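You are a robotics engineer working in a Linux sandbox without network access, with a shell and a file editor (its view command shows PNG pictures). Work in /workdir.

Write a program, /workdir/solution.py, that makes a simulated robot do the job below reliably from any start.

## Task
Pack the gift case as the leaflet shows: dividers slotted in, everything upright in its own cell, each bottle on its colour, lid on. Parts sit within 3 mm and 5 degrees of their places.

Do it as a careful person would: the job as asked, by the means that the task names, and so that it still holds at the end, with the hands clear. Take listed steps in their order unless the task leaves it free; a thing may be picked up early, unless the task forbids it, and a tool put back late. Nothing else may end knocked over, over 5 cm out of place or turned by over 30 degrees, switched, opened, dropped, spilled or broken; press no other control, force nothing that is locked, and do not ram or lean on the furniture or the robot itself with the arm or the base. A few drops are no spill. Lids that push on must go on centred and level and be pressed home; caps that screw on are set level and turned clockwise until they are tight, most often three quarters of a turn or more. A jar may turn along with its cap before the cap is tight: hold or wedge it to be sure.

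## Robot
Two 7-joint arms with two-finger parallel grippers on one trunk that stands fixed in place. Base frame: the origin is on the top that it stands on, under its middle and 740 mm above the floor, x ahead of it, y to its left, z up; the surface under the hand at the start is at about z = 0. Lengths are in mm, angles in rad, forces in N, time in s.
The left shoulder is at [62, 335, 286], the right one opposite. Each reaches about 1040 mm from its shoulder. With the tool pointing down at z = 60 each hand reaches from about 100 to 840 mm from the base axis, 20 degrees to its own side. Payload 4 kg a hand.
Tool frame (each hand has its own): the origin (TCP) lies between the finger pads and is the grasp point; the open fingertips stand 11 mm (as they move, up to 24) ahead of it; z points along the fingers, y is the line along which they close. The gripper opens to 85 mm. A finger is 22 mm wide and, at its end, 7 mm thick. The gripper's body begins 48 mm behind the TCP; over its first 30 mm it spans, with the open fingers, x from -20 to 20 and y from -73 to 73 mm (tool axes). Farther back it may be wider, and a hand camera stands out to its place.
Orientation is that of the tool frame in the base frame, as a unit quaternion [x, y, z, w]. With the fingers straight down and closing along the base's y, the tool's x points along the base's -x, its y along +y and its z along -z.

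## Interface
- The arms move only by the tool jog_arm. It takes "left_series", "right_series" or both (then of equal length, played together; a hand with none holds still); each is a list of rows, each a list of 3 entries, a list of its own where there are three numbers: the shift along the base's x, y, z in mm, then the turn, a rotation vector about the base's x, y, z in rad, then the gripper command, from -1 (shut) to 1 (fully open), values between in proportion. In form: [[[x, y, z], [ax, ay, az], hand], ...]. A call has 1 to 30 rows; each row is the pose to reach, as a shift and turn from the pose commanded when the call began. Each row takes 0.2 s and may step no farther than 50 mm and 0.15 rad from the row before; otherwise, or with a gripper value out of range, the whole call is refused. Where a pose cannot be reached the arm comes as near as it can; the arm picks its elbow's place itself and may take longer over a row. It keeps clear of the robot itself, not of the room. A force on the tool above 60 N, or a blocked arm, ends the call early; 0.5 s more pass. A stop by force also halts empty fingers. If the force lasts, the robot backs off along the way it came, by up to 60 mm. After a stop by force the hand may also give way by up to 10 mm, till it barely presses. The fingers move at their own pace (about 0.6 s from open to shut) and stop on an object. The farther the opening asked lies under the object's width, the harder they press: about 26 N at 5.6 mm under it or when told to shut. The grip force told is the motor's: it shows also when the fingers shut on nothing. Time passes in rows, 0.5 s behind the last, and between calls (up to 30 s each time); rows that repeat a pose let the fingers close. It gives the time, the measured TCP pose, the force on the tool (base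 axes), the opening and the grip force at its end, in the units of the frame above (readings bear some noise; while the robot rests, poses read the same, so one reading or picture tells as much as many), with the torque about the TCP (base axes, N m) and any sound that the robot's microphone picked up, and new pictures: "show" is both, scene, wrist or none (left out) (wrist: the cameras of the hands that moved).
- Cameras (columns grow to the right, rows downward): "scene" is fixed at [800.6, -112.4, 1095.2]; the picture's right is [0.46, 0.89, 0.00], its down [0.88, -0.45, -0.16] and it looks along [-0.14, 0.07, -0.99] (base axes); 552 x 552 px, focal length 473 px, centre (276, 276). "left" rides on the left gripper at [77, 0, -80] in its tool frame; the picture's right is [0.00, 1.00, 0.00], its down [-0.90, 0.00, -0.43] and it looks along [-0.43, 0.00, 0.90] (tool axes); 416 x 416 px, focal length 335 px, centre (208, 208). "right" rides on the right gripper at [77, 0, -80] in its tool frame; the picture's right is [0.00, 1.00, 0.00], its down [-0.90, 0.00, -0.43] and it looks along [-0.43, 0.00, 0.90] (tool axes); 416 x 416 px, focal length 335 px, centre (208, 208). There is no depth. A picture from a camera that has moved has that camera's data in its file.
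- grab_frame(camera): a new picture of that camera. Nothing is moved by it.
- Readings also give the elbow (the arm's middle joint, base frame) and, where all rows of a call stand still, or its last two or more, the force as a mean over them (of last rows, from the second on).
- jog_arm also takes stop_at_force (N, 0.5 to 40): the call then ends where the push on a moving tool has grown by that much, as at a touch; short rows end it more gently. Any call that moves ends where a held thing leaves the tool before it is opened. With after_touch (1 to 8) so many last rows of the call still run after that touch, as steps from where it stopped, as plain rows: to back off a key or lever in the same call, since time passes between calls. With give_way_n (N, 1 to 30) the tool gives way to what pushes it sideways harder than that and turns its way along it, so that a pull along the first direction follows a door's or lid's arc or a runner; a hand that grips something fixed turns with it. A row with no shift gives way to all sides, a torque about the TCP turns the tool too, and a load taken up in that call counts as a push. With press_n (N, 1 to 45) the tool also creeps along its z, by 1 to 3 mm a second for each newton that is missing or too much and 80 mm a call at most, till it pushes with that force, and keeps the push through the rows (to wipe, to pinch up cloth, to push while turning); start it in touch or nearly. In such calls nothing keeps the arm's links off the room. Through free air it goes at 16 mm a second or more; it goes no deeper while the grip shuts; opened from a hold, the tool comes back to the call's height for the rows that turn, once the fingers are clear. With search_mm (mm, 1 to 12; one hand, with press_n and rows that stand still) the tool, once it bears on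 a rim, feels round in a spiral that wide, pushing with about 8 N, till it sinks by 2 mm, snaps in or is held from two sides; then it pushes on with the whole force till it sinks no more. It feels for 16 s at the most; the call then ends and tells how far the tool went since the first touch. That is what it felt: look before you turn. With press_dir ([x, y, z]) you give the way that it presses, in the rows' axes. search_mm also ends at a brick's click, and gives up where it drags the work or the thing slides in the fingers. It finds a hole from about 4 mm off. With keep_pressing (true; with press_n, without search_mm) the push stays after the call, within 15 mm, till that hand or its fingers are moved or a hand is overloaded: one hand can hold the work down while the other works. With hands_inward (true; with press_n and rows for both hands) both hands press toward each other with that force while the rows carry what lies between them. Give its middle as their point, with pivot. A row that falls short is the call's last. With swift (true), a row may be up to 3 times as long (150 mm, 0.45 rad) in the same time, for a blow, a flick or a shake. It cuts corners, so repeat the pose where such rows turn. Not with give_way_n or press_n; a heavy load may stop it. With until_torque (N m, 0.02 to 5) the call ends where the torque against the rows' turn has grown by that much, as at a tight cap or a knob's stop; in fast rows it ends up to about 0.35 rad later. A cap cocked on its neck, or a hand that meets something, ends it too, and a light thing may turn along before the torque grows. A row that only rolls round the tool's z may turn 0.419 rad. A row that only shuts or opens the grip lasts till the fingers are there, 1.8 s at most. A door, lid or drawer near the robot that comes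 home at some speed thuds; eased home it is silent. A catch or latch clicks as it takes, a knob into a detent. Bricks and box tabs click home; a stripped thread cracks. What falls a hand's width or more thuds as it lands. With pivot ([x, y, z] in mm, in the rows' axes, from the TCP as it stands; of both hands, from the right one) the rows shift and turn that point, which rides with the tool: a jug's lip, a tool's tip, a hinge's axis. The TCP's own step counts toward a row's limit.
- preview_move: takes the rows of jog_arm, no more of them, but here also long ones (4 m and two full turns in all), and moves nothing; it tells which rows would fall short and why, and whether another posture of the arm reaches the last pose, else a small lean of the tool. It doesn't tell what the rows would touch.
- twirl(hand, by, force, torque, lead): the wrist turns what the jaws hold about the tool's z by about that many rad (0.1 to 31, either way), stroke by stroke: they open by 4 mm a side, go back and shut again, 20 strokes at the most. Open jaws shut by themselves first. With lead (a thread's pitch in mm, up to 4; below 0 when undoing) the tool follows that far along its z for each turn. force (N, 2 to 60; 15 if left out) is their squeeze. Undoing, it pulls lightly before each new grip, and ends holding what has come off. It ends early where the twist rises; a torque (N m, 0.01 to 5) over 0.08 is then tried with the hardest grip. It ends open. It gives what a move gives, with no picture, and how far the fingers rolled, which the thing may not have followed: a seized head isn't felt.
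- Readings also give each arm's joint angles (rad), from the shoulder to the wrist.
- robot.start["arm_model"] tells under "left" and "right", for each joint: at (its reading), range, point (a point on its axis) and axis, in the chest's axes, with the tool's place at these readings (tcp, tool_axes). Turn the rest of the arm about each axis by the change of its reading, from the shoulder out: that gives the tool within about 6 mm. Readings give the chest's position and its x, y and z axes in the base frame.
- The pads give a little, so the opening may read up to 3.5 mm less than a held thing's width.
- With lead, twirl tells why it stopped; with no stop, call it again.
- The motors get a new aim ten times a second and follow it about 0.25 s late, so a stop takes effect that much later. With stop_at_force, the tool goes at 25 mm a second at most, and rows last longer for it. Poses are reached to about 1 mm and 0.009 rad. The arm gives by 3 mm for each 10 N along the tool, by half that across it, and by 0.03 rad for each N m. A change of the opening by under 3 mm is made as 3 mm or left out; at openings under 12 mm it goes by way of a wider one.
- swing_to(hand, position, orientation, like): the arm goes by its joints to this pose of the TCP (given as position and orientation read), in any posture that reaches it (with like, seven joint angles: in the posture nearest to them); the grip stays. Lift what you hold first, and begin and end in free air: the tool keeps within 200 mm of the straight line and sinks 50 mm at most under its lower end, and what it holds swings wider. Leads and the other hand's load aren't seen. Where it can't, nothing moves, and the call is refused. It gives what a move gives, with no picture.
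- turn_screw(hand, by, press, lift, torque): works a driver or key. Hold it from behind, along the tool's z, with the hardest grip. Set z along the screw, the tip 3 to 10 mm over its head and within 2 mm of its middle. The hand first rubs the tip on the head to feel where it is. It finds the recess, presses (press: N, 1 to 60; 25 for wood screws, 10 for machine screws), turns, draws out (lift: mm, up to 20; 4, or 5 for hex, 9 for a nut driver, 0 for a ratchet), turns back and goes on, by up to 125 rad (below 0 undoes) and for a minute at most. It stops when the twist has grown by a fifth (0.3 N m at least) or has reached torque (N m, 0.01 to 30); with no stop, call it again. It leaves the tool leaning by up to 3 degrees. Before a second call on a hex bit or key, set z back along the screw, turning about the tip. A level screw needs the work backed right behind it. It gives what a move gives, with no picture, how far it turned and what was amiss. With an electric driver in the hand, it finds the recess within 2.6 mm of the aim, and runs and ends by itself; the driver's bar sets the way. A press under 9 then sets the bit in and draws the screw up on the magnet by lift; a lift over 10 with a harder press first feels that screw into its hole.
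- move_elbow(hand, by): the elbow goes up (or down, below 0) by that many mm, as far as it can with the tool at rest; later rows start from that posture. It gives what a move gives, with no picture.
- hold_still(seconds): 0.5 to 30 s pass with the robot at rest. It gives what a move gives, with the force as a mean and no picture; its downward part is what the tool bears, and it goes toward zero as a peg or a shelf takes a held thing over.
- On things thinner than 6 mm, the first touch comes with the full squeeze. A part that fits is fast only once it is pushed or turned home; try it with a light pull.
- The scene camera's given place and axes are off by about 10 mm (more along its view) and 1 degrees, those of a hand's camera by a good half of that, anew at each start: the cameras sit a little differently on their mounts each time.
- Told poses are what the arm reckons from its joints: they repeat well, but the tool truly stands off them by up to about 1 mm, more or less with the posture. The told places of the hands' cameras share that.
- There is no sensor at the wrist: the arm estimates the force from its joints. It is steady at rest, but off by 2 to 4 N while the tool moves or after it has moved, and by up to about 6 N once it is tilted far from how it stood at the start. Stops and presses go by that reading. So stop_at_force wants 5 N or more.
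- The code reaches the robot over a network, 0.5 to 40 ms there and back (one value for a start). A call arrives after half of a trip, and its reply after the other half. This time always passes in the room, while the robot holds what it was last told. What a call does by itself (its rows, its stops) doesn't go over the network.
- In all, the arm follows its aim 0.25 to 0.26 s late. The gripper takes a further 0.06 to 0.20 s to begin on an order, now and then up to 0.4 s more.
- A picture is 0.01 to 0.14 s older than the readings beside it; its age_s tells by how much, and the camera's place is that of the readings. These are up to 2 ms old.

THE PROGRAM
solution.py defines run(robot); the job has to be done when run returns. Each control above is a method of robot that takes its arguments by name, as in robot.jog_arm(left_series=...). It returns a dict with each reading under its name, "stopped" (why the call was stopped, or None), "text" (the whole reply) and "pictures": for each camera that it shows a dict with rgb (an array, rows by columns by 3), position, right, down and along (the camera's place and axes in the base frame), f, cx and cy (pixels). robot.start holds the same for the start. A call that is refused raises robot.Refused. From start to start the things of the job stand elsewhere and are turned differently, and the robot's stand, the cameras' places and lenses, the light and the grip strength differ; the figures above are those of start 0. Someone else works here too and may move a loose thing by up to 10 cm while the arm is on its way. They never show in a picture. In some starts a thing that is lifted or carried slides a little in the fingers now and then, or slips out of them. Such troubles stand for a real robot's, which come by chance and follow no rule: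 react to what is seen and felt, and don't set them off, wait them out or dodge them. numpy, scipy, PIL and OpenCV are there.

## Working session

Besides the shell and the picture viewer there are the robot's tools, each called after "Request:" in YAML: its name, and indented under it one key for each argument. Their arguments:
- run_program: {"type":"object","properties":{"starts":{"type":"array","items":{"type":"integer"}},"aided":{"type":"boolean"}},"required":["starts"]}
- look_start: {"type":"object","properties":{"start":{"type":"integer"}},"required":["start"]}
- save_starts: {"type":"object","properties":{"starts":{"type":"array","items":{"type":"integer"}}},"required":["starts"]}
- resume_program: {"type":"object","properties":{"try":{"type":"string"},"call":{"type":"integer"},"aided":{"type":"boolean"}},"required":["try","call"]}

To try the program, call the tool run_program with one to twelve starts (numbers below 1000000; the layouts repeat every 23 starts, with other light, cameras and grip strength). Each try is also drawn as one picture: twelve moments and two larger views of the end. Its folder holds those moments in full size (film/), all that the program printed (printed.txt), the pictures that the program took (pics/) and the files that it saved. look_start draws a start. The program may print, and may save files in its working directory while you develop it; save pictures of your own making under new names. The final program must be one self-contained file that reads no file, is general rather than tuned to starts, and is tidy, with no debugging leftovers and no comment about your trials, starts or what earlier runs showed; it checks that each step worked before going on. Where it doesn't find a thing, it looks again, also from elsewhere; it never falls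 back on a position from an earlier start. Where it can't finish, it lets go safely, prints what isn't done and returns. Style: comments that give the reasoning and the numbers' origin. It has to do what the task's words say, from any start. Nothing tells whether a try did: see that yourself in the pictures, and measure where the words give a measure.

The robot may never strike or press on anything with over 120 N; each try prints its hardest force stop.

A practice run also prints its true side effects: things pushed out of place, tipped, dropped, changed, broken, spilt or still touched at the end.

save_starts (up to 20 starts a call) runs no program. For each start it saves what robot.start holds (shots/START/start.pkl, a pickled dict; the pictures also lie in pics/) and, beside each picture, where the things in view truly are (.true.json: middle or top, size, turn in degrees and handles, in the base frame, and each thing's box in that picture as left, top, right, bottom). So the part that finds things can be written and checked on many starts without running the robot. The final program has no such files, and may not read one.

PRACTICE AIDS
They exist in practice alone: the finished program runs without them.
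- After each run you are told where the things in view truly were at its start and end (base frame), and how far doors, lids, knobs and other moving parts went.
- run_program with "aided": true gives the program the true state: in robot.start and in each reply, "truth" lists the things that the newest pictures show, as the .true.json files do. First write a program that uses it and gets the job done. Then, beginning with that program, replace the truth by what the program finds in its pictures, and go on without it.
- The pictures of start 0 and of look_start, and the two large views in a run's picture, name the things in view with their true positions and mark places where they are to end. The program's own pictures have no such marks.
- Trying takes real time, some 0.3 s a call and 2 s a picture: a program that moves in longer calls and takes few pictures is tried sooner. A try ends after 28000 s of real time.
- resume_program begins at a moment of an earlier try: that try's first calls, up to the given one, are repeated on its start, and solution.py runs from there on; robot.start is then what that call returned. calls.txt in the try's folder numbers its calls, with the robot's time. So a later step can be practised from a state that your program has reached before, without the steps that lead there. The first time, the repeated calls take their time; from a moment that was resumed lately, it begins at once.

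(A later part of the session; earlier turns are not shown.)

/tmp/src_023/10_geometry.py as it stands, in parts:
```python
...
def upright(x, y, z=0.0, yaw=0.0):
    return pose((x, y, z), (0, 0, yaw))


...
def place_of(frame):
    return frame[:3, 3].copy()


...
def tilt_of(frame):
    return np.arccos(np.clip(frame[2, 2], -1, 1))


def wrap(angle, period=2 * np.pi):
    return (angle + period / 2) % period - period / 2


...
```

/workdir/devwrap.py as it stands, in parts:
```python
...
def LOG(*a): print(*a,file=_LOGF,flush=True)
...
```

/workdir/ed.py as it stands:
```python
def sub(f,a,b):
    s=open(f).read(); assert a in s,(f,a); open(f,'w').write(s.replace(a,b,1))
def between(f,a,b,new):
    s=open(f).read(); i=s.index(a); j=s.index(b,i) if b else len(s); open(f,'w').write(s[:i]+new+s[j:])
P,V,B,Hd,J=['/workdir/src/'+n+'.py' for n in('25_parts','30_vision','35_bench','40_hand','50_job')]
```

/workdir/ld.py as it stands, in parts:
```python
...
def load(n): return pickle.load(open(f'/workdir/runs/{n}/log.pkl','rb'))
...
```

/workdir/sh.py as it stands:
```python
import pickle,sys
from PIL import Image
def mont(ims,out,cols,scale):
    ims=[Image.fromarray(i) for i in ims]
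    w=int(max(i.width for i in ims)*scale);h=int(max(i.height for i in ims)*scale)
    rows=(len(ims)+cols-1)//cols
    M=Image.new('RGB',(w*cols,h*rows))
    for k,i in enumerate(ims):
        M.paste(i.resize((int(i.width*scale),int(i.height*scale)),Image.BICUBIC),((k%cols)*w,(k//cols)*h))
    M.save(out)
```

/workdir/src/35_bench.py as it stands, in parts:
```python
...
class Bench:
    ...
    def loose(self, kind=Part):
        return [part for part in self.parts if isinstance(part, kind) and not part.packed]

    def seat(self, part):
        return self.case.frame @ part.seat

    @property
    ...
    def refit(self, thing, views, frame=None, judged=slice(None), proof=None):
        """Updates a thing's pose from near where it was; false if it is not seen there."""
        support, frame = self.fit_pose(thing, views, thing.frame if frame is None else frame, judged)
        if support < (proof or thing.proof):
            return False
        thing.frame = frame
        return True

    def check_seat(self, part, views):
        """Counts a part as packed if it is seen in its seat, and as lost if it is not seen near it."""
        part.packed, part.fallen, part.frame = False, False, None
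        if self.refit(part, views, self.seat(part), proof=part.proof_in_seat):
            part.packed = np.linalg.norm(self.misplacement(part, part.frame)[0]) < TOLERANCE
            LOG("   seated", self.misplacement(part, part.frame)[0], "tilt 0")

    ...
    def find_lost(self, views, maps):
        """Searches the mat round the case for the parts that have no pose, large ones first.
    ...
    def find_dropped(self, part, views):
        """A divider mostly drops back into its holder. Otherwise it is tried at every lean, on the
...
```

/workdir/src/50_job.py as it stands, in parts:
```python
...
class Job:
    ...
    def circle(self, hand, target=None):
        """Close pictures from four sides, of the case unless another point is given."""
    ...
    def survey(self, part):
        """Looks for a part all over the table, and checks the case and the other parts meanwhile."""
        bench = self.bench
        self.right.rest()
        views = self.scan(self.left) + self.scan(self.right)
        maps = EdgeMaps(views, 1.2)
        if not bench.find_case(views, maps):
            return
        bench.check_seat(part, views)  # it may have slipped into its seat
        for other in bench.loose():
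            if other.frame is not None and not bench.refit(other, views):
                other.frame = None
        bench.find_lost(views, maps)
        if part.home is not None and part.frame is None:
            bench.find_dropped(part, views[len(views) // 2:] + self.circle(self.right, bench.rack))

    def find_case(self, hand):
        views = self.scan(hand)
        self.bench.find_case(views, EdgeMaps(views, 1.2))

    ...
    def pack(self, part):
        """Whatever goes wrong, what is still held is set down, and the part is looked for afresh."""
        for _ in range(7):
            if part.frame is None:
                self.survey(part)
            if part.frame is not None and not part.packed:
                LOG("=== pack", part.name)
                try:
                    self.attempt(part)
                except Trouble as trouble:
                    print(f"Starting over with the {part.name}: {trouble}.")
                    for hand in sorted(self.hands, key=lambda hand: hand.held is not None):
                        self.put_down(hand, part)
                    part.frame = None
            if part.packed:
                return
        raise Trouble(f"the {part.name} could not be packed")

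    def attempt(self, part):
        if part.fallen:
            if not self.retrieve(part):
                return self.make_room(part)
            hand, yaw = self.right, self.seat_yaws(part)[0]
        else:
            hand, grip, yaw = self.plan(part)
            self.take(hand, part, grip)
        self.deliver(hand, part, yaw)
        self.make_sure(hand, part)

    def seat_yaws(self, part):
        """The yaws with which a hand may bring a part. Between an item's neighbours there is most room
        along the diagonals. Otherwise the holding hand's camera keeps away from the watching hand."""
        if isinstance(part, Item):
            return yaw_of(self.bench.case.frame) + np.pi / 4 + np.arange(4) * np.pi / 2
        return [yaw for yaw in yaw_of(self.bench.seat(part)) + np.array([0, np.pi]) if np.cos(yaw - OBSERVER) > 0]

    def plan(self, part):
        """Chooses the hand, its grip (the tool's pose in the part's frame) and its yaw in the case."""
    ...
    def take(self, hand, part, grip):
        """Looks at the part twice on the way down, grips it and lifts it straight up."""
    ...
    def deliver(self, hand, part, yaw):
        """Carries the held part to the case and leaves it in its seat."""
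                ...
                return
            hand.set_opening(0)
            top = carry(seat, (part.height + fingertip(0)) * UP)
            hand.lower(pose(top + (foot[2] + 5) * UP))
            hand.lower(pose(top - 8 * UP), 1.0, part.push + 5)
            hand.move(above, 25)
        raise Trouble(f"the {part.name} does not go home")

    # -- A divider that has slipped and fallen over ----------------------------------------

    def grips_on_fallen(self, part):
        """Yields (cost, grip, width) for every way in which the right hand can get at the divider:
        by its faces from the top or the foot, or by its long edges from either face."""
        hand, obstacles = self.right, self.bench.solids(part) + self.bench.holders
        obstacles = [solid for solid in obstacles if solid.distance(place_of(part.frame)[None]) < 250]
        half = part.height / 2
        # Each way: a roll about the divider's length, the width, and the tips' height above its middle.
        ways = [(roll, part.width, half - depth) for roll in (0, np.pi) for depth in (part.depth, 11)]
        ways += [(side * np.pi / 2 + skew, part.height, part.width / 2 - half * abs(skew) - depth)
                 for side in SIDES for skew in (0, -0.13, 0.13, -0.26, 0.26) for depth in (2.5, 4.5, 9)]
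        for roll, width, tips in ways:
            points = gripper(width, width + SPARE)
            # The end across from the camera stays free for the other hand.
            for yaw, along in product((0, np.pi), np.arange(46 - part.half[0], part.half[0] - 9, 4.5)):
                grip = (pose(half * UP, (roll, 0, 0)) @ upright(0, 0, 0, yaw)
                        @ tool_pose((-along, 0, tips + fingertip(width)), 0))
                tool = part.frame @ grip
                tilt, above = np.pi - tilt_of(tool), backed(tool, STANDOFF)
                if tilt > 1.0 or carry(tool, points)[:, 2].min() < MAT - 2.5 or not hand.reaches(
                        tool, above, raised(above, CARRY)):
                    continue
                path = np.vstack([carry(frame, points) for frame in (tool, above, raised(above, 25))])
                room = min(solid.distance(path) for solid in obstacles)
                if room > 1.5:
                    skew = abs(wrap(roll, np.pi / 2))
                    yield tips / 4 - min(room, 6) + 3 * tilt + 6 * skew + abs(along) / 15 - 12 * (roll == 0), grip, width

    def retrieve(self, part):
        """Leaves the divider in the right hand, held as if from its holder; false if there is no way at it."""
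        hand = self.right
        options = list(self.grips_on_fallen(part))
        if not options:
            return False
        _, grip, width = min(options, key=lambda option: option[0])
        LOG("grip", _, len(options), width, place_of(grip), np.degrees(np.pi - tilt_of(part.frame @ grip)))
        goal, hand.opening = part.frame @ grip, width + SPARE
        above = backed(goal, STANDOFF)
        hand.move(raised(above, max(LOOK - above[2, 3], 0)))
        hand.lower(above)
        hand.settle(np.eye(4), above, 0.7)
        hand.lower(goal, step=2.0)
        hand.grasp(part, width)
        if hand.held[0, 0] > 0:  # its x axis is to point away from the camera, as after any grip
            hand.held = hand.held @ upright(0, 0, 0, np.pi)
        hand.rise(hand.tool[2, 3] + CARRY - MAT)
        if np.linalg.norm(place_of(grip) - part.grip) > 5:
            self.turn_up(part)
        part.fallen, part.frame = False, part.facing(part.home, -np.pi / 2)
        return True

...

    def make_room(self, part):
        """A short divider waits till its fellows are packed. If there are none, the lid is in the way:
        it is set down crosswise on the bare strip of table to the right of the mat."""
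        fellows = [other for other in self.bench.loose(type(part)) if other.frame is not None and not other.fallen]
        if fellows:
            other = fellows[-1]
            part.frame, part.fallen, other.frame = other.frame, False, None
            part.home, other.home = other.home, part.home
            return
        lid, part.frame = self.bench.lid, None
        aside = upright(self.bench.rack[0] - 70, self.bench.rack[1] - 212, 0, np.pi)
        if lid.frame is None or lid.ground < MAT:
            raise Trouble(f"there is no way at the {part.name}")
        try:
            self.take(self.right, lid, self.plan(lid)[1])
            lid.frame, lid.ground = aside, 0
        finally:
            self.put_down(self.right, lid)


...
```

```bash
cd /workdir && grep -n "refit short\|refit long\|===\|DROP" runs/025_start3/log.txt | cut -c1-150 | awk 'length($0)>0' | head -150 | grep -v " 0\.[0-3][0-9]* \[" | head -90
```

```text
93:refit long divider 2 [ 560.01 -269.87    8.  ] [ 0.13 -0.01  1.86 -0.    0.    0.  ] 0.67 [253 172] 2381
94:refit short divider 1 1 [ 610.05 -205.05    8.  ] [ 0.95 -0.06 -0.49 -0.    0.   -0.01] 0.77 [180   0] 1226
95:refit short divider 2 1 [ 610.27 -334.9     8.  ] [-0.9  -0.26  0.55  0.   -0.   -0.01] 0.7 [ 92 174] 934
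96:refit short divider 3 1 [ 660.12 -204.97    8.  ] [-0.97 -0.12 -0.64 -0.   -0.   -0.01] 0.72 [181   0] 1293
97:refit short divider 4 2 [ 660.23 -335.01    8.  ] [-1.01 -0.23  0.51  0.   -0.   -0.01] 0.69 [107 174] 979
98:=== pack long divider
101:refit long divider 2 [ 560.34 -270.11    8.  ] [-0.24 -0.33  0.16  0.    0.    0.  ] 0.69 [254] 254
105:refit long divider 1 [ 560.   -267.97    8.  ] [ 2.14  0.34  0.61  0.    0.   -0.  ] 0.91 [251 241] 492
112:DROP long divider (np.float64(-1.1420573358365302), -0.9459024348822627, -31.6864164856319) (0, np.float64(0.15407466294660954), 0)
164:refit short divider 1 1 [ 609.99 -205.11    8.  ] [-0.06  0.06 -0.74 -0.   -0.   -0.  ] 0.78 [147   0] 1044
165:refit short divider 2 1 [ 610.1  -335.15    8.  ] [-0.24  0.17  0.41  0.   -0.    0.  ] 0.7 [112 134] 728
166:refit short divider 3 1 [ 659.97 -204.96    8.  ] [ 0.01  0.15 -0.23 -0.   -0.    0.  ] 0.75 [147   0] 838
167:refit short divider 4 1 [ 660.28 -334.86    8.  ] [ 0.15 -0.04 -0.23  0.   -0.   -0.01] 0.71 [117 132] 575
190:refit long divider 2 [ 552.53 -270.71    8.  ] [-0.84  7.48 -1.02 -0.    0.    0.  ] 0.58 [231 292] 2829
192:refit long divider 2 [ 549.61 -270.51    7.35] [ 0.53 -2.54 -0.65 -0.05  0.   -0.01] 0.73 [231 290] 2861
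193:refit long divider 2 [ 549.61 -270.53    7.31] [-11.46  -2.42  -0.69  -0.05   0.    -0.01] 0.72 [231 290] 2861
194:refit long divider 2 [ 549.61 -270.5     7.41] [ -1.48  -2.52 -14.59  -0.05   0.    -0.01] 0.73 [231 290] 2860
195:refit long divider 2 [ 549.57 -281.      7.37] [  2.91   2.63 -14.63   0.05  -0.     0.02] 0.53 [232 295] 2900
196:refit long divider 2 [ 700.87 -289.24    7.5 ] [ 0.68 -2.88 -0.14 -0.06 -0.01 -0.01] 0.5 [288 275] 1911
197:refit long divider 2 [ 701.05 -276.24    7.12] [ 1.68 -3.17 -0.46 -0.06 -0.01 -0.01] 0.5 [301 300] 1950
198:refit long divider 2 [ 696.28 -261.62   22.77] [-1.69 -1.94  0.92 -0.07 -0.01 -0.02] 0.41 [291 253] 1769
199:refit long divider 2 [ 696.24 -271.55   22.87] [ 0.38 -1.91  1.01 -0.07 -0.01 -0.02] 0.4 [287 273] 1778
200:refit long divider 2 [ 698.35 -275.83    6.65] [-2.13 -0.85 -1.94  0.08 -0.   -0.01] 0.44 [306 249] 1868
201:refit long divider 2 [ 698.36 -289.67    6.51] [-4.28 -0.89 -2.08  0.08  0.   -0.01] 0.42 [306 233] 1841
203:refit long divider 2 [ 694.67 -277.74   18.61] [-0.22 -1.61 -3.85  0.12 -0.01 -0.01] 0.44 [256 205] 1575
204:refit long divider 2 [ 698.48 -267.49    6.49] [-0.48 -2.99 -0.65 -0.05 -0.   -0.01] 0.45 [256 168] 1338
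205:refit long divider 2 [ 698.48 -278.46    6.43] [-1.52 -3.02 -0.7  -0.05 -0.   -0.01] 0.44 [256 183] 1357
207:refit long divider 2 [ 694.17 -273.66   20.48] [-0.32 -3.21 -0.44 -0.05 -0.01 -0.01] 0.44 [306 230] 1811
208:refit long divider 2 [ 698.69 -267.33    6.5 ] [-0.64 -3.15 -0.16 -0.04 -0.   -0.01] 0.45 [223 220] 2158
209:refit long divider 2 [ 698.78 -279.52    6.4 ] [-0.45 -3.19 -0.27  0.01 -0.01 -0.01] 0.44 [253 235] 2151
212:refit long divider 2 [ 584.21 -409.34    4.61] [-2.07 -4.84 -0.65  0.02  0.   -0.  ] 0.44 [242 165] 1931
216:refit long divider 2 [ 618.67 -409.47    4.91] [ 1.46 -4.59  0.48 -0.11  0.   -0.  ] 0.43 [269 204] 2047
217:refit long divider 2 [ 585.86 -409.5     4.66] [ 0.28 -4.84  0.46 -0.08  0.    0.  ] 0.5 [238 156] 1789
266:=== pack long divider
306:=== pack short divider 1
312:refit short divider 1 1 [ 610.32 -205.07    8.  ] [ 0.04 -0.33  0.26  0.    0.   -0.  ] 0.75 [170] 170
316:refit short divider 1 1 [ 609.94 -204.76    8.  ] [ 0.31  0.39  0.88 -0.   -0.   -0.  ] 0.79 [170 116] 286
323:DROP short divider 1 (np.float64(1.7557692907309783), 0.2852907350891907, -44.9065586966386) (0, np.float64(-0.10176990127362673), 0)
375:refit short divider 2 1 [ 610.34 -334.69    8.  ] [ 0.46 -0.24  0.27  0.   -0.   -0.  ] 0.71 [117 110] 716
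376:refit short divider 3 2 [ 659.47 -205.1     8.  ] [-0.14  0.5  -0.07 -0.   -0.   -0.01] 0.4 [119   0] 751
377:refit short divider 4 2 [ 660.11 -334.85    8.  ] [ 0.    0.16 -0.79  0.   -0.    0.01] 0.73 [159 110] 558
402:refit short divider 1 1 [ 609.96 -334.71    8.3 ] [-1.25 -0.19  0.3  -0.    0.01  0.02] 0.75 [135  67] 1190
403:refit short divider 1 2 [ 660.24 -334.88    6.93] [ 0.92  0.12 -1.07  0.01  0.    0.02] 0.86 [125  98] 921
404:refit short divider 1 2 [ 609.88 -334.86    8.64] [ -1.1   -0.28 -13.36  -0.     0.     0.02] 0.71 [118  67] 1175
406:refit short divider 1 2 [ 672.47 -206.45    8.03] [ 0.52 -1.69  0.09 -0.03 -0.    0.02] 0.54 [181 104] 996
407:refit short divider 1 2 [ 525.71 -114.44    7.83] [ 0.42  0.33 -0.66  0.    0.    0.02] 0.52 [103   0] 930
408:refit short divider 1 2 [ 668.93 -206.36   21.  ] [ 0.42 -1.52 -1.03 -0.03  0.    0.01] 0.51 [181  88] 899
409:refit short divider 1 2 [ 668.93 -217.49   20.91] [-0.45 -1.56 -1.11 -0.03  0.02  0.01] 0.46 [181 107] 934
410:refit short divider 1 2 [ 622.79 -207.76    9.11] [ 0.14  8.28 -4.36  0.19 -0.    0.01] 0.77 [181 126] 1379
411:refit short divider 1 2 [ 698.46 -203.8     6.49] [-0.3   6.07 -6.11  0.22  0.02  0.01] 0.42 [181 119] 1080
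412:refit short divider 1 2 [ 622.79 -207.77    9.14] [  0.16  -2.17 -14.46   0.19  -0.     0.01] 0.77 [181 126] 1379
414:refit short divider 1 1 [ 622.75 -207.78    9.3 ] [ 0.18 -0.27  0.6  -0.06 -0.    0.01] 0.77 [181 126] 1379
415:refit short divider 1 2 [ 698.41 -203.08    7.17] [-0.86 -2.56 -0.11 -0.05  0.03 -0.01] 0.44 [181 119] 1073
416:refit short divider 1 2 [ 622.78 -207.78    9.16] [  0.19 -10.29  -9.38  -0.07  -0.     0.01] 0.77 [181 126] 1379
417:refit short divider 1 2 [ 649.52 -334.64   22.03] [-1.31 -1.18 -0.28 -0.03  0.01  0.01] 0.4 [122 124] 1159
418:refit short divider 1 2 [ 622.72 -207.57    8.99] [-1.6  -1.56  2.09 -0.18  0.01 -0.  ] 0.64 [181 127] 1377
420:refit short divider 1 2 [ 621.94 -207.99    9.07] [  1.49 -15.3   -1.96  -0.27  -0.05  -0.01] 0.66 [181 128] 1381
422:refit short divider 1 2 [ 622.61 -207.58    8.75] [-1.61 -1.31  2.22 -0.38  0.01 -0.01] 0.63 [181 128] 1380
424:refit short divider 1 2 [ 618.25 -208.67   13.99] [  0.95 -10.22   1.61  -0.28  -0.04  -0.02] 0.5 [181 130] 1339
426:refit short divider 1 2 [ 653.63 -353.61    7.71] [-0.51 -1.79 -0.35  0.05 -0.   -0.02] 0.53 [142  60] 1106
427:refit short divider 1 2 [ 618.7  -207.78   13.2 ] [-1.83  3.7  -1.42 -0.34  0.01 -0.02] 0.48 [181 134] 1452
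428:refit short divider 1 2 [ 617.38 -208.74   15.26] [ 1.11 -8.24  1.33 -0.44 -0.03  0.01] 0.47 [181 131] 1416
488:=== pack short divider 1
489:=== pack short divider 1
492:refit short divider 1 1 [ 660.35 -335.17    8.  ] [-0.32 -0.24  0.1   0.    0.   -0.  ] 0.77 [172] 172
496:refit short divider 1 1 [ 659.85 -334.67    8.  ] [ 0.5   0.5   0.62 -0.   -0.    0.  ] 0.97 [172 181] 353
530:=== pack short divider 2
535:refit short divider 2 1 [ 610.23 -334.86    8.  ] [-0.17  0.11  0.16  0.    0.   -0.  ] 0.8 [170] 170
539:refit short divider 2 1 [ 609.57 -334.21    8.  ] [ 0.64  0.67  0.13 -0.   -0.    0.  ] 0.9 [168 181] 349
546:DROP short divider 2 (np.float64(-2.8837500964363842), 0.5847568289166907, -24.018779992989593) (0, np.float64(0.17727612347157257), 0)
626:refit short divider 2 2 [ 525.96 -111.87    5.83] [-1.77 -4.63 -1.41 -0.03 -0.01  0.02] 0.57 [108   0] 731
627:refit short divider 2 2 [700.96 -91.12   7.63] [ 4.85 -0.97 -0.53 -0.02  0.04 -0.02] 0.45 [41  5] 587
628:refit short divider 2 2 [ 524.88 -114.66   17.77] [ 1.27 -2.44 -4.13  0.01 -0.03  0.01] 0.49 [80  0] 714
630:refit short divider 2 2 [ 622.73 -207.96    8.69] [-0.05  8.12 -4.76  0.21  0.    0.  ] 0.73 [181 125] 1475
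631:refit short divider 2 2 [ 690.83 -209.24   11.48] [ 5.27  2.04  1.97  0.02 -0.08  0.01] 0.41 [181 110] 1352
632:refit short divider 2 2 [ 622.73 -207.73    9.16] [  0.2   -2.11 -14.47   0.2   -0.     0.01] 0.72 [181 125] 1474
634:refit short divider 2 1 [ 622.72 -207.96    8.66] [ 0.   -0.7   0.13 -0.05  0.    0.  ] 0.73 [181 125] 1475
636:refit short divider 2 2 [ 622.67 -207.63    7.  ] [  0.34 -11.73 -10.98   0.01   0.     0.  ] 0.66 [181 127] 1480
637:refit short divider 2 2 [ 696.71 -203.51   12.89] [-2.45 -6.82 -7.57 -0.05  0.04  0.  ] 0.44 [181 114] 1252
638:refit short divider 2 2 [ 622.55 -207.68    5.93] [ 0.29 -4.12  0.4  -0.2   0.01 -0.01] 0.62 [181 127] 1474
639:refit short divider 2 2 [ 578.65 -334.98   22.17] [ 0.97 11.89  5.14  0.45  0.02  0.01] 0.68 [181 154] 1461
640:refit short divider 2 2 [ 622.32 -207.39    7.87] [  2.06 -16.55  -2.2   -0.28  -0.06  -0.02] 0.69 [181 127] 1480
641:refit short divider 2 2 [ 578.71 -334.58   22.71] [ 1.38 -0.8   0.2   0.47  0.02 -0.01] 0.65 [181 121] 1481
642:refit short divider 2 2 [ 578.75 -334.57   22.59] [ 1.37 13.58  0.12  0.21  0.02 -0.01] 0.65 [181 121] 1481
643:refit short divider 2 2 [ 621.91 -207.02    7.79] [ 0.94 -1.54 -0.65 -0.01  0.01  0.  ] 0.54 [181 134] 1470
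644:refit short divider 2 2 [ 578.72 -334.58   22.76] [ 1.38 -0.82  0.37  0.21  0.02 -0.01] 0.64 [181 121] 1481
645:refit short divider 2 2 [ 617.24 -208.61   15.73] [ 1.25 -7.77 -0.83 -0.18 -0.02  0.02] 0.45 [181 131] 1360
646:refit short divider 2 2 [ 699.68 -363.28    5.38] [-0.67 -4.12  0.47 -0.05  0.02 -0.02] 0.49 [174 118] 1353
647:refit short divider 2 2 [ 643.81 -363.49    8.86] [ 0.47 -0.64 -0.33  0.06  0.01  0.02] 0.55 [179 112] 1310
648:refit short divider 2 2 [ 578.76 -334.86   23.1 ] [ 1.1  -0.4   0.61 -0.04  0.02 -0.01] 0.67 [181 121] 1464
```

```bash
cd /workdir && grep -n -B22 -A3 "#475 " runs/025_start3/log.txt | cut -c1-220; grep -n -B16 -A2 "left the tool" runs/024_start1/log.txt | cut -c1-220; grep -c "left the tool" runs/0{1,2}*/log.txt | grep -v ":0"
```

```text
1031-   cand 0.68 [ 606.61 -334.56   24.3 ] [1.   0.02 0.04]
1032-fallen 0.6973034240440885 [[  -0.01   -0.03    1.    578.94]
1033- [   1.     -0.      0.01 -335.07]
1034- [   0.      1.      0.03   23.23]
1035- [   0.      0.      0.      1.  ]]
1036-=== pack short divider 2
1037-grip -5.262039802596892 56 56.0 [13.5  17.36 28.  ] 1.6799160254452221
1038-  #461 jog r 1000.9 9 [605.3, -321.6, 174.6] F [0.0, -0.9, -0.6] w 65.9  
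1039-  #462 jog r 1007.0 28 [605.0, -321.4, 66.1] F [0.3, -0.4, 0.5] w 65.9 {'stop_at_force': 6} 
1040-     settle [0.49 0.13 0.31] [-4.66 -2.38  0.34]
1041-  #463 jog r 1010.1 13 [606.6, -321.3, 41.6] F [0.4, -1.0, 1.3] w 65.9 {'stop_at_force': 6} 
1042-  #464 jog r 1011.6 3 [606.7, -321.3, 41.7] F [0.4, -0.8, 1.5] w 56.0  
1043-  #465 jog r 1013.9 8 [607.2, -321.3, 159.2] F [0.1, -1.1, -0.2] w 56.0  
1044-  #466 jog r 1018.8 22 [593.3, -288.4, 175.1] F [0.1, -2.5, 0.0] w 56.0  
1045-  #467 jog r 1023.7 22 [579.4, -251.9, 191.3] F [0.0, -3.1, -0.8] w 56.0  
1046-  #468 jog r 1024.4 1 [579.5, -251.9, 191.2] F [0.2, -3.1, -0.6] w 56.0  
1047-  #469 jog l 1029.4 22 [525.7, 82.4, 286.9] F [2.0, -2.1, -0.9] w 24.3  
1048-  #470 jog l 1033.5 18 [579.9, -170.3, 248.4] F [2.5, -1.4, -1.2] w 24.3  
1049-  #471 jog l 1035.9 9 [580.3, -194.7, 223.9] F [1.8, -2.2, 1.5] w 24.3 {'stop_at_force': 6} 
1050-  #472 jog l 1037.4 3 [580.1, -194.7, 224.3] F [2.0, -2.8, 1.9] w 3.2  
1051-  #473 jog r 1038.7 3 [579.2, -251.9, 191.4] F [1.1, -2.4, -1.1] w 65.9  
1052-  #474 jog r 1040.6 7 [579.8, -294.5, 234.5] F [-0.6, -1.9, -1.4] w 65.9  
1053:  #475 jog l 1043.6 18 [580.1, -194.4, 224.5] F [2.5, -2.2, -0.4] w 0.0  stopped in row 13 (left hand): the held thing left the tool; the commanded pose is now the heard:thud
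1054-  #476 jog l 1045.1 3 [580.1, -194.4, 224.5] F [2.7, -2.4, -0.1] w 24.0  
1055-  #477 jog l 1046.2 3 [579.4, -173.1, 245.9] F [2.7, -4.5, -1.3] w 24.0  
1056-  #478 jog r 1047.3 3 [579.6, -315.1, 256.0] F [0.4, -0.5, -1.4] w 65.9  
354-  #191 jog r 398.2 30 [532.5, -271.7, 51.3] F [-0.3, -0.8, 0.8] w 66.5 {'stop_at_force': 6} 
355-     settle [ 0.6   0.82 -0.21] [ 0.95 -2.03 -0.38]
356-  #192 jog r 399.4 3 [532.9, -270.9, 51.6] F [0.4, -1.5, -0.3] w 66.5  
357-     settle [ 0.2   0.02 -0.51] [ 0.95 -2.03 -0.38]
358-  #193 jog r 402.4 13 [533.7, -270.6, 26.4] F [2.4, 0.6, 1.7] w 66.5 {'stop_at_force': 6} 
359-  #194 jog r 403.8 3 [534.2, -270.8, 29.3] F [-1.9, 0.1, 5.7] w 54.4  
360-  #195 jog r 405.9 8 [533.9, -270.5, 143.5] F [0.7, -0.2, -2.3] w 54.4  
361-  #196 jog r 410.8 22 [556.1, -255.1, 194.0] F [-0.7, -0.8, -1.5] w 54.4  
362-  #197 jog r 415.7 22 [579.6, -238.6, 247.6] F [1.0, -0.3, -3.4] w 54.4  
363-  #198 jog r 416.4 1 [579.6, -238.7, 247.6] F [0.3, -0.7, -3.3] w 54.4  
364-  #199 jog l 421.3 22 [538.0, 59.1, 344.6] F [-0.5, -1.2, 0.7] w 23.6  
365-  #200 jog l 425.4 14 [580.4, -123.6, 346.7] F [-1.3, -0.1, 1.8] w 23.6  
366-  #201 jog l 427.7 9 [580.5, -147.2, 321.7] F [0.8, -1.5, 0.9] w 23.6 {'stop_at_force': 6} 
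367-  #202 jog l 429.2 3 [580.5, -147.1, 322.7] F [-0.3, -2.6, 0.8] w 3.2  
368-  #203 jog r 430.5 3 [579.8, -238.6, 247.5] F [0.1, -0.8, -2.7] w 66.0  
369-  #204 jog r 432.4 7 [579.3, -280.8, 290.5] F [-0.1, 0.7, -2.8] w 66.0  
370:  #205 jog l 436.2 21 [580.4, -146.8, 323.2] F [0.2, -3.3, 2.7] w 0.0  stopped in row 17 (left hand): the held thing left the tool; the commanded pose is now the heard:thud
371-  #206 jog l 437.7 3 [580.9, -146.6, 323.6] F [0.8, -3.5, 2.1] w 24.0  
372-  #207 jog l 439.0 4 [580.7, -125.7, 344.9] F [-1.0, -2.2, 1.0] w 24.0  
runs/014_start31/log.txt:1
runs/017_start100/log.txt:1
runs/017_start103/log.txt:3
runs/017_start52/log.txt:1
runs/019_start103/log.txt:1
runs/021_start103/log.txt:2
runs/024_start1/log.txt:1
runs/025_start3/log.txt:1
runs/025_start6/log.txt:1
```

```bash
cd /workdir && grep -n "w 3\.[0-9]" runs/02*/log.txt runs/019*/log.txt | grep "jog l" | cut -c1-150 | head -40; sed -n 200,208p runs/024_start1/calls.txt | cut -c1-200
python - <<'E'
import pickle,numpy as np
np.set_printoptions(precision=2,suppress=True,linewidth=200)
for run,n in (('024_start1',205),('025_start3',475)):
    R=pickle.load(open(f'/workdir/runs/{run}/rec.pkl','rb'))
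    rows=R[n][1]['left_series']
    print(run,len(rows)); 
    for r in rows[::3]+rows[-1:]: print(np.array(r[0]),np.array(r[1]),r[2])
    for k in (n-1,n): print(R[k][2]['left_joint angles'],R[k][2]['left_orientation'],R[k][2]['left_elbow'])
E
```

```text
runs/023_start103/log.txt:121:  #60 jog l 643.0 3 [529.1, -144.3, 223.8] F [-0.1, -1.2, 0.2] w 3.1  
runs/024_start1/log.txt:367:  #202 jog l 429.2 3 [580.5, -147.1, 322.7] F [-0.3, -2.6, 0.8] w 3.2  
runs/024_start1/log.txt:1080:  #583 jog l 1152.9 3 [571.7, -177.3, 223.5] F [0.8, -1.8, 2.6] w 3.2  
runs/024_start2/log.txt:564:  #311 jog l 655.2 3 [580.6, -194.2, 225.9] F [-2.9, 1.5, -0.5] w 3.2  
runs/024_start2/log.txt:926:  #500 jog l 1051.6 3 [581.0, -194.5, 224.6] F [0.6, 4.5, 0.3] w 3.5  
runs/024_start2/log.txt:1095:  #589 jog l 1262.2 3 [580.4, -195.0, 225.2] F [-1.9, 3.2, 0.9] w 3.2  
runs/025_start3/log.txt:1050:  #472 jog l 1037.4 3 [580.1, -194.7, 224.3] F [2.0, -2.8, 1.9] w 3.2  
runs/025_start4/log.txt:773:  #360 jog l 804.5 3 [579.8, -195.0, 224.5] F [-0.9, 3.0, -0.3] w 3.1  
runs/025_start4/log.txt:1196:  #545 jog l 1245.3 3 [580.1, -195.6, 225.1] F [-1.3, 1.9, -1.4] w 3.1  
runs/025_start6/log.txt:476:  #219 jog l 514.9 3 [579.2, -248.0, 323.2] F [1.5, 0.4, 2.4] w 3.2  
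runs/025_start6/log.txt:972:  #453 jog l 1040.5 3 [579.1, -294.4, 223.8] F [1.6, 2.7, 2.8] w 3.2  
runs/025_start6/log.txt:1430:  #656 jog l 1508.9 3 [578.2, -294.6, 224.8] F [2.1, 1.7, 1.9] w 3.2  
runs/025_start7/log.txt:291:  #149 jog l 336.1 3 [579.2, -97.1, 322.8] F [-1.0, 0.7, 1.0] w 3.2  
200 425.4 s jog_arm
201 427.7 s jog_arm
202 429.2 s jog_arm
203 430.5 s jog_arm
204 432.4 s jog_arm
205 436.2 s jog_arm
206 437.7 s jog_arm
207 439.0 s jog_arm
208 440.3 s jog_arm
024_start1 21
[-0.  0.  0.] [-0.   -0.01 -0.01] -1.0
[-0.04  0.05  0.06] [-0.   -0.11 -0.11] -1.0
[-0.13  0.14  0.19] [-0.   -0.32 -0.32] -1.0
[-0.24  0.25  0.34] [-0.  -0.6 -0.6] -1.0
[-0.35  0.37  0.51] [-0.   -0.89 -0.88] -1.0
[-0.44  0.48  0.64] [-0.   -1.13 -1.12] -1.0
[-0.5   0.54  0.73] [-0.01 -1.27 -1.26] -1.0
[-0.51  0.55  0.74] [-0.01 -1.3  -1.29] -1.0
[0.274, 0.745, -0.401, 1.058, -0.478, 1.004, -0.6] [0.915, 0.122, -0.052, 0.381] [334.9, 259.0, 596.9]
[0.141, 0.819, -0.749, 1.044, -0.141, 0.962, 0.86] [0.712, -0.589, 0.242, 0.296] [361.9, 294.1, 576.0]
025_start3 18
[0.   0.01 0.  ] [-0.    0.01  0.01] -1.0
[0.03 0.09 0.04] [-0.    0.13  0.13] -1.0
[0.07 0.24 0.11] [-0.    0.36  0.36] -1.0
[0.13 0.43 0.2 ] [-0.01  0.65  0.65] -1.0
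[0.18 0.6  0.28] [-0.01  0.91  0.91] -1.0
[0.21 0.71 0.33] [-0.01  1.07  1.07] -1.0
[0.22 0.73 0.34] [-0.01  1.11  1.1 ] -1.0
[0.298, 0.906, -0.524, 1.115, -0.347, 0.773, -0.347] [0.925, 0.001, 0.001, 0.38] [376.0, 238.7, 548.0]
[0.401, 0.86, -0.271, 1.134, -0.639, 0.822, -1.367] [0.763, 0.518, -0.215, 0.32] [355.0, 210.8, 562.0]
```

```bash
cd /workdir && python - <<'E'
import pickle
R=pickle.load(open('/workdir/runs/024_start1/rec.pkl','rb'))
rows=R[205][1]['left_series']
open('solution.py','w').write(f'''
import numpy as np
rows={rows!r}
def run(robot):
    last=np.zeros(6)
    robot.grab_frame(camera='right')
    for a,b in ((0,9),(9,12),(12,14),(14,16),(16,18),(18,21)):
        part=[[list(map(float,np.array(r[0])-last[:3])),list(map(float,np.array(r[1])-last[3:])),r[2]] for r in rows[a:b]]
        last=np.r_[rows[b-1][0],rows[b-1][1]]
        o=robot.jog_arm(left_series=part)
        print(b,o['stopped'],o['left_width'],o['left_force'],o['right_force'])
        robot.grab_frame(camera='right')
''')
E
```

```text
(no output)
```

Request:
resume_program:
  try: "024_start1"
  call: 204

```text
start 1: the program ran to its end; ended at 439 s after 13 calls; force stops 0; side effects: none; picture: runs/026_start1/film.png
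truly, at the start (base frame, mm): long divider middle [560.0, -270.0, 36.0], turned 90.0 degrees; short divider middle [660.0, -335.0, 36.0], turned 90.0 degrees; short divider middle [660.0, -205.0, 36.0], turned 90.0 degrees; short divider middle [610.0, -335.0, 36.0], turned 90.0 degrees; short divider middle [610.0, -205.0, 36.0], turned 90.0 degrees; cherry gift bottle middle [578.0, 276.0, 55.0], turned -100.0 degrees; ginger gift bottle middle [658.0, 118.0, 55.0], turned 145.0 degrees; lemon gift bottle middle [393.0, 270.0, 55.0], turned 61.0 degrees; mint gift bottle middle [696.0, 399.0, 55.0], turned 148.0 degrees; vanilla gift bottle middle [486.0, 341.0, 55.0], turned -103.0 degrees; cinnamon gift bottle middle [417.0, -23.0, 55.0], turned 14.0 degrees; elderberry gift bottle middle [697.0, 276.0, 55.0], turned 19.0 degrees; lavender gift bottle middle [396.0, 137.0, 55.0], turned -64.0 degrees; recipe tube middle [598.0, 408.0, 53.0], turned 174.0 degrees; bar measure middle [586.0, 338.0, 51.0], turned 152.0 degrees; gift case lid middle [450.0, -270.0, 56.0], turned 90.0 degrees
truly, at the end (base frame, mm): long divider middle [583.0, -158.0, 35.0], turned -91.0 degrees; short divider middle [660.0, -335.0, 36.0], turned 90.0 degrees; short divider middle [660.0, -205.0, 36.0], turned 90.0 degrees; short divider middle [610.0, -335.0, 36.0], turned 90.0 degrees; short divider middle [611.0, -205.0, 36.0], turned 90.0 degrees; cherry gift bottle middle [578.0, 276.0, 55.0], turned -100.0 degrees; ginger gift bottle middle [658.0, 118.0, 55.0], turned 145.0 degrees; lemon gift bottle middle [393.0, 270.0, 55.0], turned 61.0 degrees; mint gift bottle middle [696.0, 399.0, 55.0], turned 148.0 degrees; vanilla gift bottle middle [486.0, 341.0, 55.0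], turned -103.0 degrees; cinnamon gift bottle middle [417.0, -23.0, 55.0], turned 14.0 degrees; elderberry gift bottle middle [697.0, 276.0, 55.0], turned 19.0 degrees; lavender gift bottle middle [396.0, 137.0, 55.0], turned -64.0 degrees; recipe tube middle [598.0, 408.0, 53.0], turned 174.0 degrees; bar measure middle [586.0, 338.0, 51.0], turned 152.0 degrees; gift case lid middle [550.0, -482.0, 48.0], turned 180.0 degrees
9 None 2.7 [-0.2, -1.9, 1.8] [-0.1, 0.7, -2.7]
12 None 2.7 [-0.9, -1.5, 1.1] [0.0, 0.6, -2.6]
14 None 0.0 [-0.1, -2.9, 1.9] [-0.1, 0.7, -2.7]
16 stopped in row 1 (left hand): the held thing left the tool; the commanded pose is now the measured one 0.0 [0.1, -2.3, 1.7] [-0.2, 0.7, -2.6]
18 None 0.0 [0.9, -4.4, 0.8] [-0.1, 0.9, -2.7]
21 None 0.0 [-0.8, -1.3, 2.0] [0.0, 0.7, -2.8]
```

```bash
cd /workdir && ls runs/026_start1 runs/026_start1/pics | head -50; python - <<'E'
import glob,cv2,numpy as np
from sh import mont
fs=sorted(glob.glob('runs/026_start1/pics/*right*.png'))
print(fs)
mont([cv2.imread(f)[...,::-1].copy() for f in fs[-7:-1]],'v/a.png',3,1.3)
E
```

```text
runs/026_start1:
calls.txt
film
film.png
pics
printed.txt
solution.py

runs/026_start1/pics:
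240_right.json
240_right.png
242_right.json
242_right.png
244_right.json
244_right.png
246_right.json
246_right.png
248_right.json
248_right.png
251_right.json
251_right.png
253_right.json
253_right.png
['runs/026_start1/pics/240_right.png', 'runs/026_start1/pics/242_right.png', 'runs/026_start1/pics/244_right.png', 'runs/026_start1/pics/246_right.png', 'runs/026_start1/pics/248_right.png', 'runs/026_start1/pics/251_right.png', 'runs/026_start1/pics/253_right.png']
```

View /workdir/v/a.png

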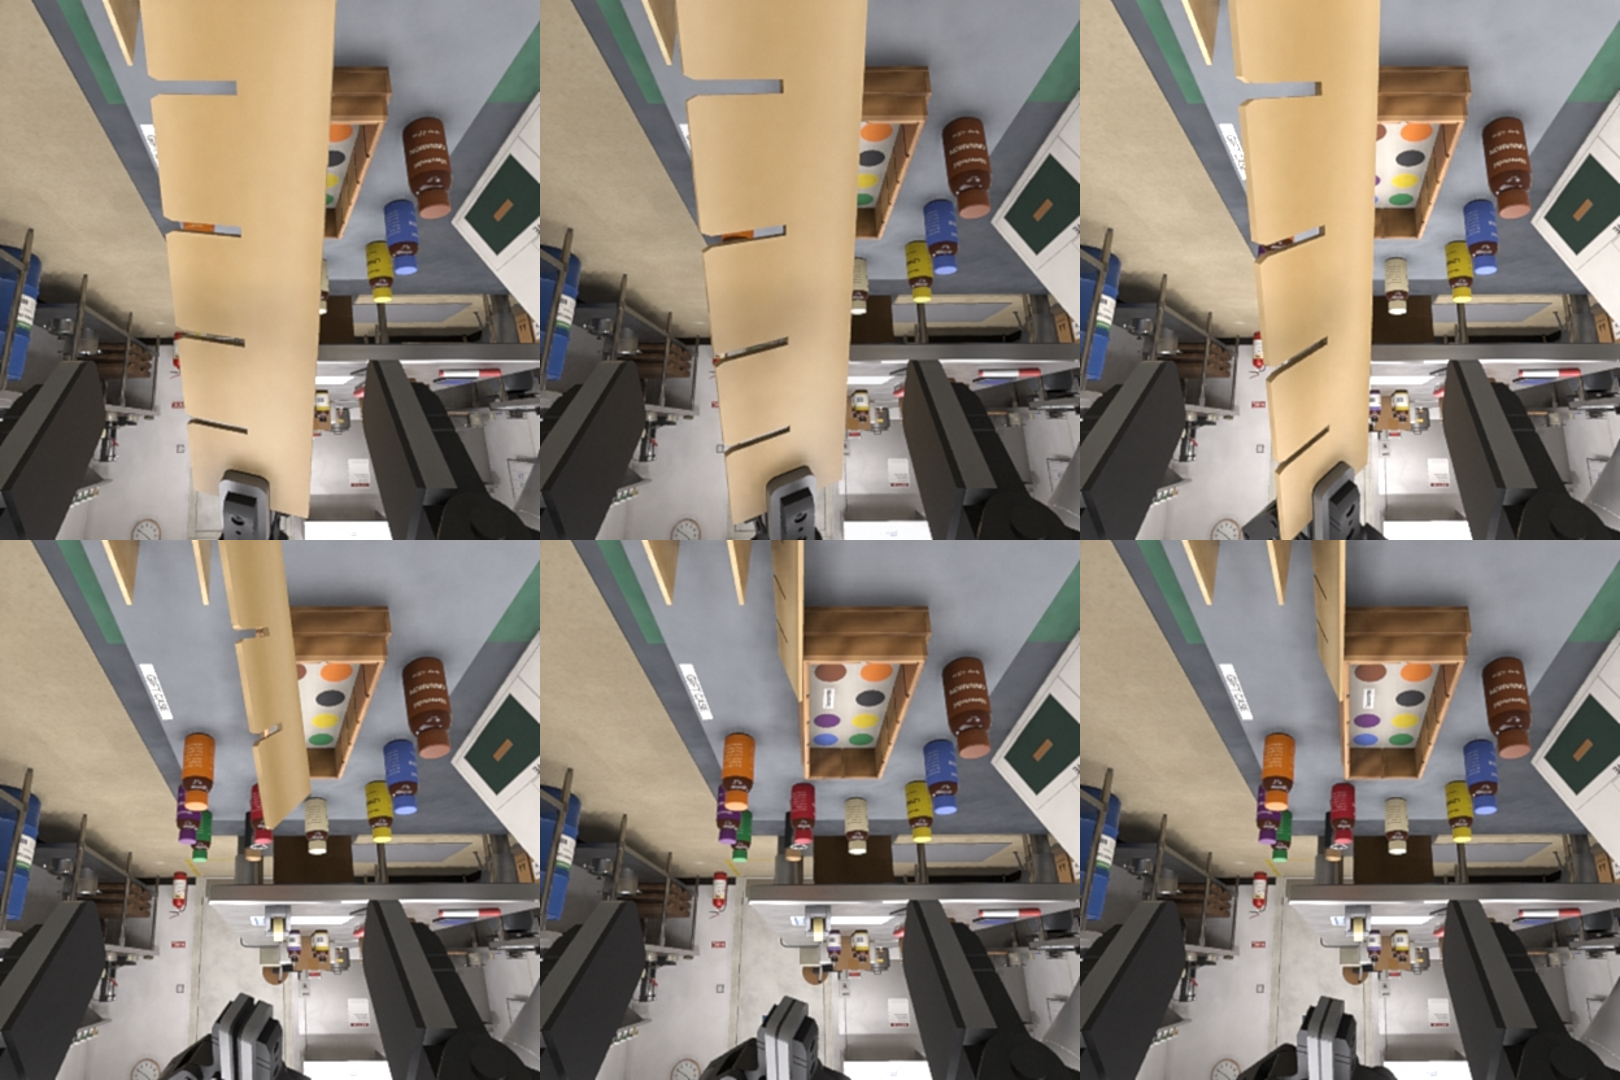

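```bash
cd /workdir && cp -r src /tmp/src_026 && python - <<'E'
from ed import *
sub(B,'''    def seat(self, part):
        return self.case.frame @ part.seat
''','''    def undisturbed(self, part):
        """Whether a part is known to stand upright and, if it is a divider, its neighbours too."""
        return all(other.frame is not None and not other.fallen
                   for other in (self.loose(Divider) if isinstance(part, Divider) else [part]))

    def candidates(self, part):
        """The parts in sight that could fill a part's seat: dividers of one size are all alike."""
        return [other for other in self.loose(type(part))
                if other.frame is not None and (other is part or isinstance(part, Divider))]

    def seat(self, part):
        return self.case.frame @ part.seat
''')
between(J,'''        bench.check_seat(part, views)  # it may''','''    def find_case''','''        if part.frame is None:
            bench.check_seat(part, views)  # it may have slipped into its seat
        for other in bench.loose():
            if other.fallen or (other.frame is not None and not bench.refit(other, views)):
                other.frame, other.fallen = None, False
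        bench.find_lost(views, maps)
        dropped = [other for other in bench.loose(Divider) if other.home is not None and other.frame is None]
        if dropped:
            views = views[len(views) // 2:] + self.circle(self.right, bench.rack)
        for other in dropped:
            bench.find_dropped(other, views)

''')
sub(J,'''            if part.frame is None:
                self.survey(part)
            if part.frame is not None and not part.packed:
''','''            if not self.bench.undisturbed(part):
                self.survey(part)
            if self.bench.candidates(part) and not part.packed:
''')
between(J,'''        if part.fallen:
            if not self.retrieve(part):''','''        self.deliver(hand, part, yaw)''','''        if self.bench.undisturbed(part):
            hand, grip, yaw = self.plan(part)
            self.take(hand, part, grip)
        elif self.retrieve(part):
            hand, yaw = self.right, self.seat_yaws(part)[0]
        else:
            return self.make_room(part)
''')
sub(J,"# -- A divider that has slipped and fallen over ----------------------------------------","# -- Dividers, after one has slipped and fallen over -----------------------------------")
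sub(J,"def grips_on_fallen(self, part):","def grips_on(self, part):")
sub(J,'''Yields (cost, grip, width) for every way in which the right hand can get at the divider:''','''Yields (cost, part, grip, width) for every way in which the right hand can get at a divider:''')
sub(J,"for depth in (part.depth, 11)]","for depth in (part.depth, 12, 8)]")
sub(J,'''                    skew = abs(wrap(roll, np.pi / 2))
                    yield tips / 4 - min(room, 6) + 3 * tilt + 6 * skew + abs(along) / 15 - 12 * (roll == 0), grip, width
''','''                    skew = abs(wrap(roll, np.pi / 2))
                    cost = tips / 4 - min(room, 6) + 3 * tilt + 6 * skew + abs(along) / 15 - 12 * (roll == 0)
                    yield cost, part, grip, width
''')
between(J,'''    def retrieve(self, part):''','''        goal, hand.opening = part.frame @ grip''','''    def retrieve(self, part):
        """Takes the candidate that is easiest to get at, which frees the others, and leaves it in the
        right hand as if it came from its holder; false if there is no way at any."""
        hand = self.right
        options = [option for other in self.bench.candidates(part) for option in self.grips_on(other)]
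        if not options:
            return False
        _, other, grip, width = min(options, key=lambda option: option[0])
        part.frame, part.home, other.frame, other.home = other.frame, other.home, part.frame, part.home
        other.fallen, part.fallen = part.fallen, True
        LOG("grip", _, len(options), width, place_of(grip), np.degrees(np.pi - tilt_of(part.frame @ grip)), place_of(part.frame))
''')
sub(J,"        if np.linalg.norm(place_of(grip) - part.grip) > 5:\n","        if grip[2, 2] > -0.9 or abs(grip[0, 3]) > 5:  # not held by the middle of its top\n")
between(J,'''    def make_room(self, part):''','''        aside = upright(self.bench.rack''','''    def make_room(self, part):
        """The lid may be in the way. It is set down crosswise on the bare table to the right of the mat."""
        lid, part.frame = self.bench.lid, None
''')
E
sed -n '/def retrieve/,/def turn_up/p;/def make_room/,/^def run/p' src/50_job.py
```

```text
    def retrieve(self, part):
        """Takes the candidate that is easiest to get at, which frees the others, and leaves it in the
        right hand as if it came from its holder; false if there is no way at any."""
        hand = self.right
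        options = [option for other in self.bench.candidates(part) for option in self.grips_on(other)]
        if not options:
            return False
        _, other, grip, width = min(options, key=lambda option: option[0])
        part.frame, part.home, other.frame, other.home = other.frame, other.home, part.frame, part.home
        other.fallen, part.fallen = part.fallen, True
        LOG("grip", _, len(options), width, place_of(grip), np.degrees(np.pi - tilt_of(part.frame @ grip)), place_of(part.frame))
        goal, hand.opening = part.frame @ grip, width + SPARE
        above = backed(goal, STANDOFF)
        hand.move(raised(above, max(LOOK - above[2, 3], 0)))
        hand.lower(above)
        hand.settle(np.eye(4), above, 0.7)
        hand.lower(goal, step=2.0)
        hand.grasp(part, width)
        if hand.held[0, 0] > 0:  # its x axis is to point away from the camera, as after any grip
            hand.held = hand.held @ upright(0, 0, 0, np.pi)
        hand.rise(hand.tool[2, 3] + CARRY - MAT)
        if grip[2, 2] > -0.9 or abs(grip[0, 3]) > 5:  # not held by the middle of its top
            self.turn_up(part)
        part.fallen, part.frame = False, part.facing(part.home, -np.pi / 2)
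        return True

    def turn_up(self, part):
    def make_room(self, part):
        """The lid may be in the way. It is set down crosswise on the bare table to the right of the mat."""
        lid, part.frame = self.bench.lid, None
        aside = upright(self.bench.rack[0] - 70, self.bench.rack[1] - 212, 0, np.pi)
        if lid.frame is None or lid.ground < MAT:
            raise Trouble(f"there is no way at the {part.name}")
        try:
            self.take(self.right, lid, self.plan(lid)[1])
            lid.frame, lid.ground = aside, 0
        finally:
            self.put_down(self.right, lid)


def run(robot):
```

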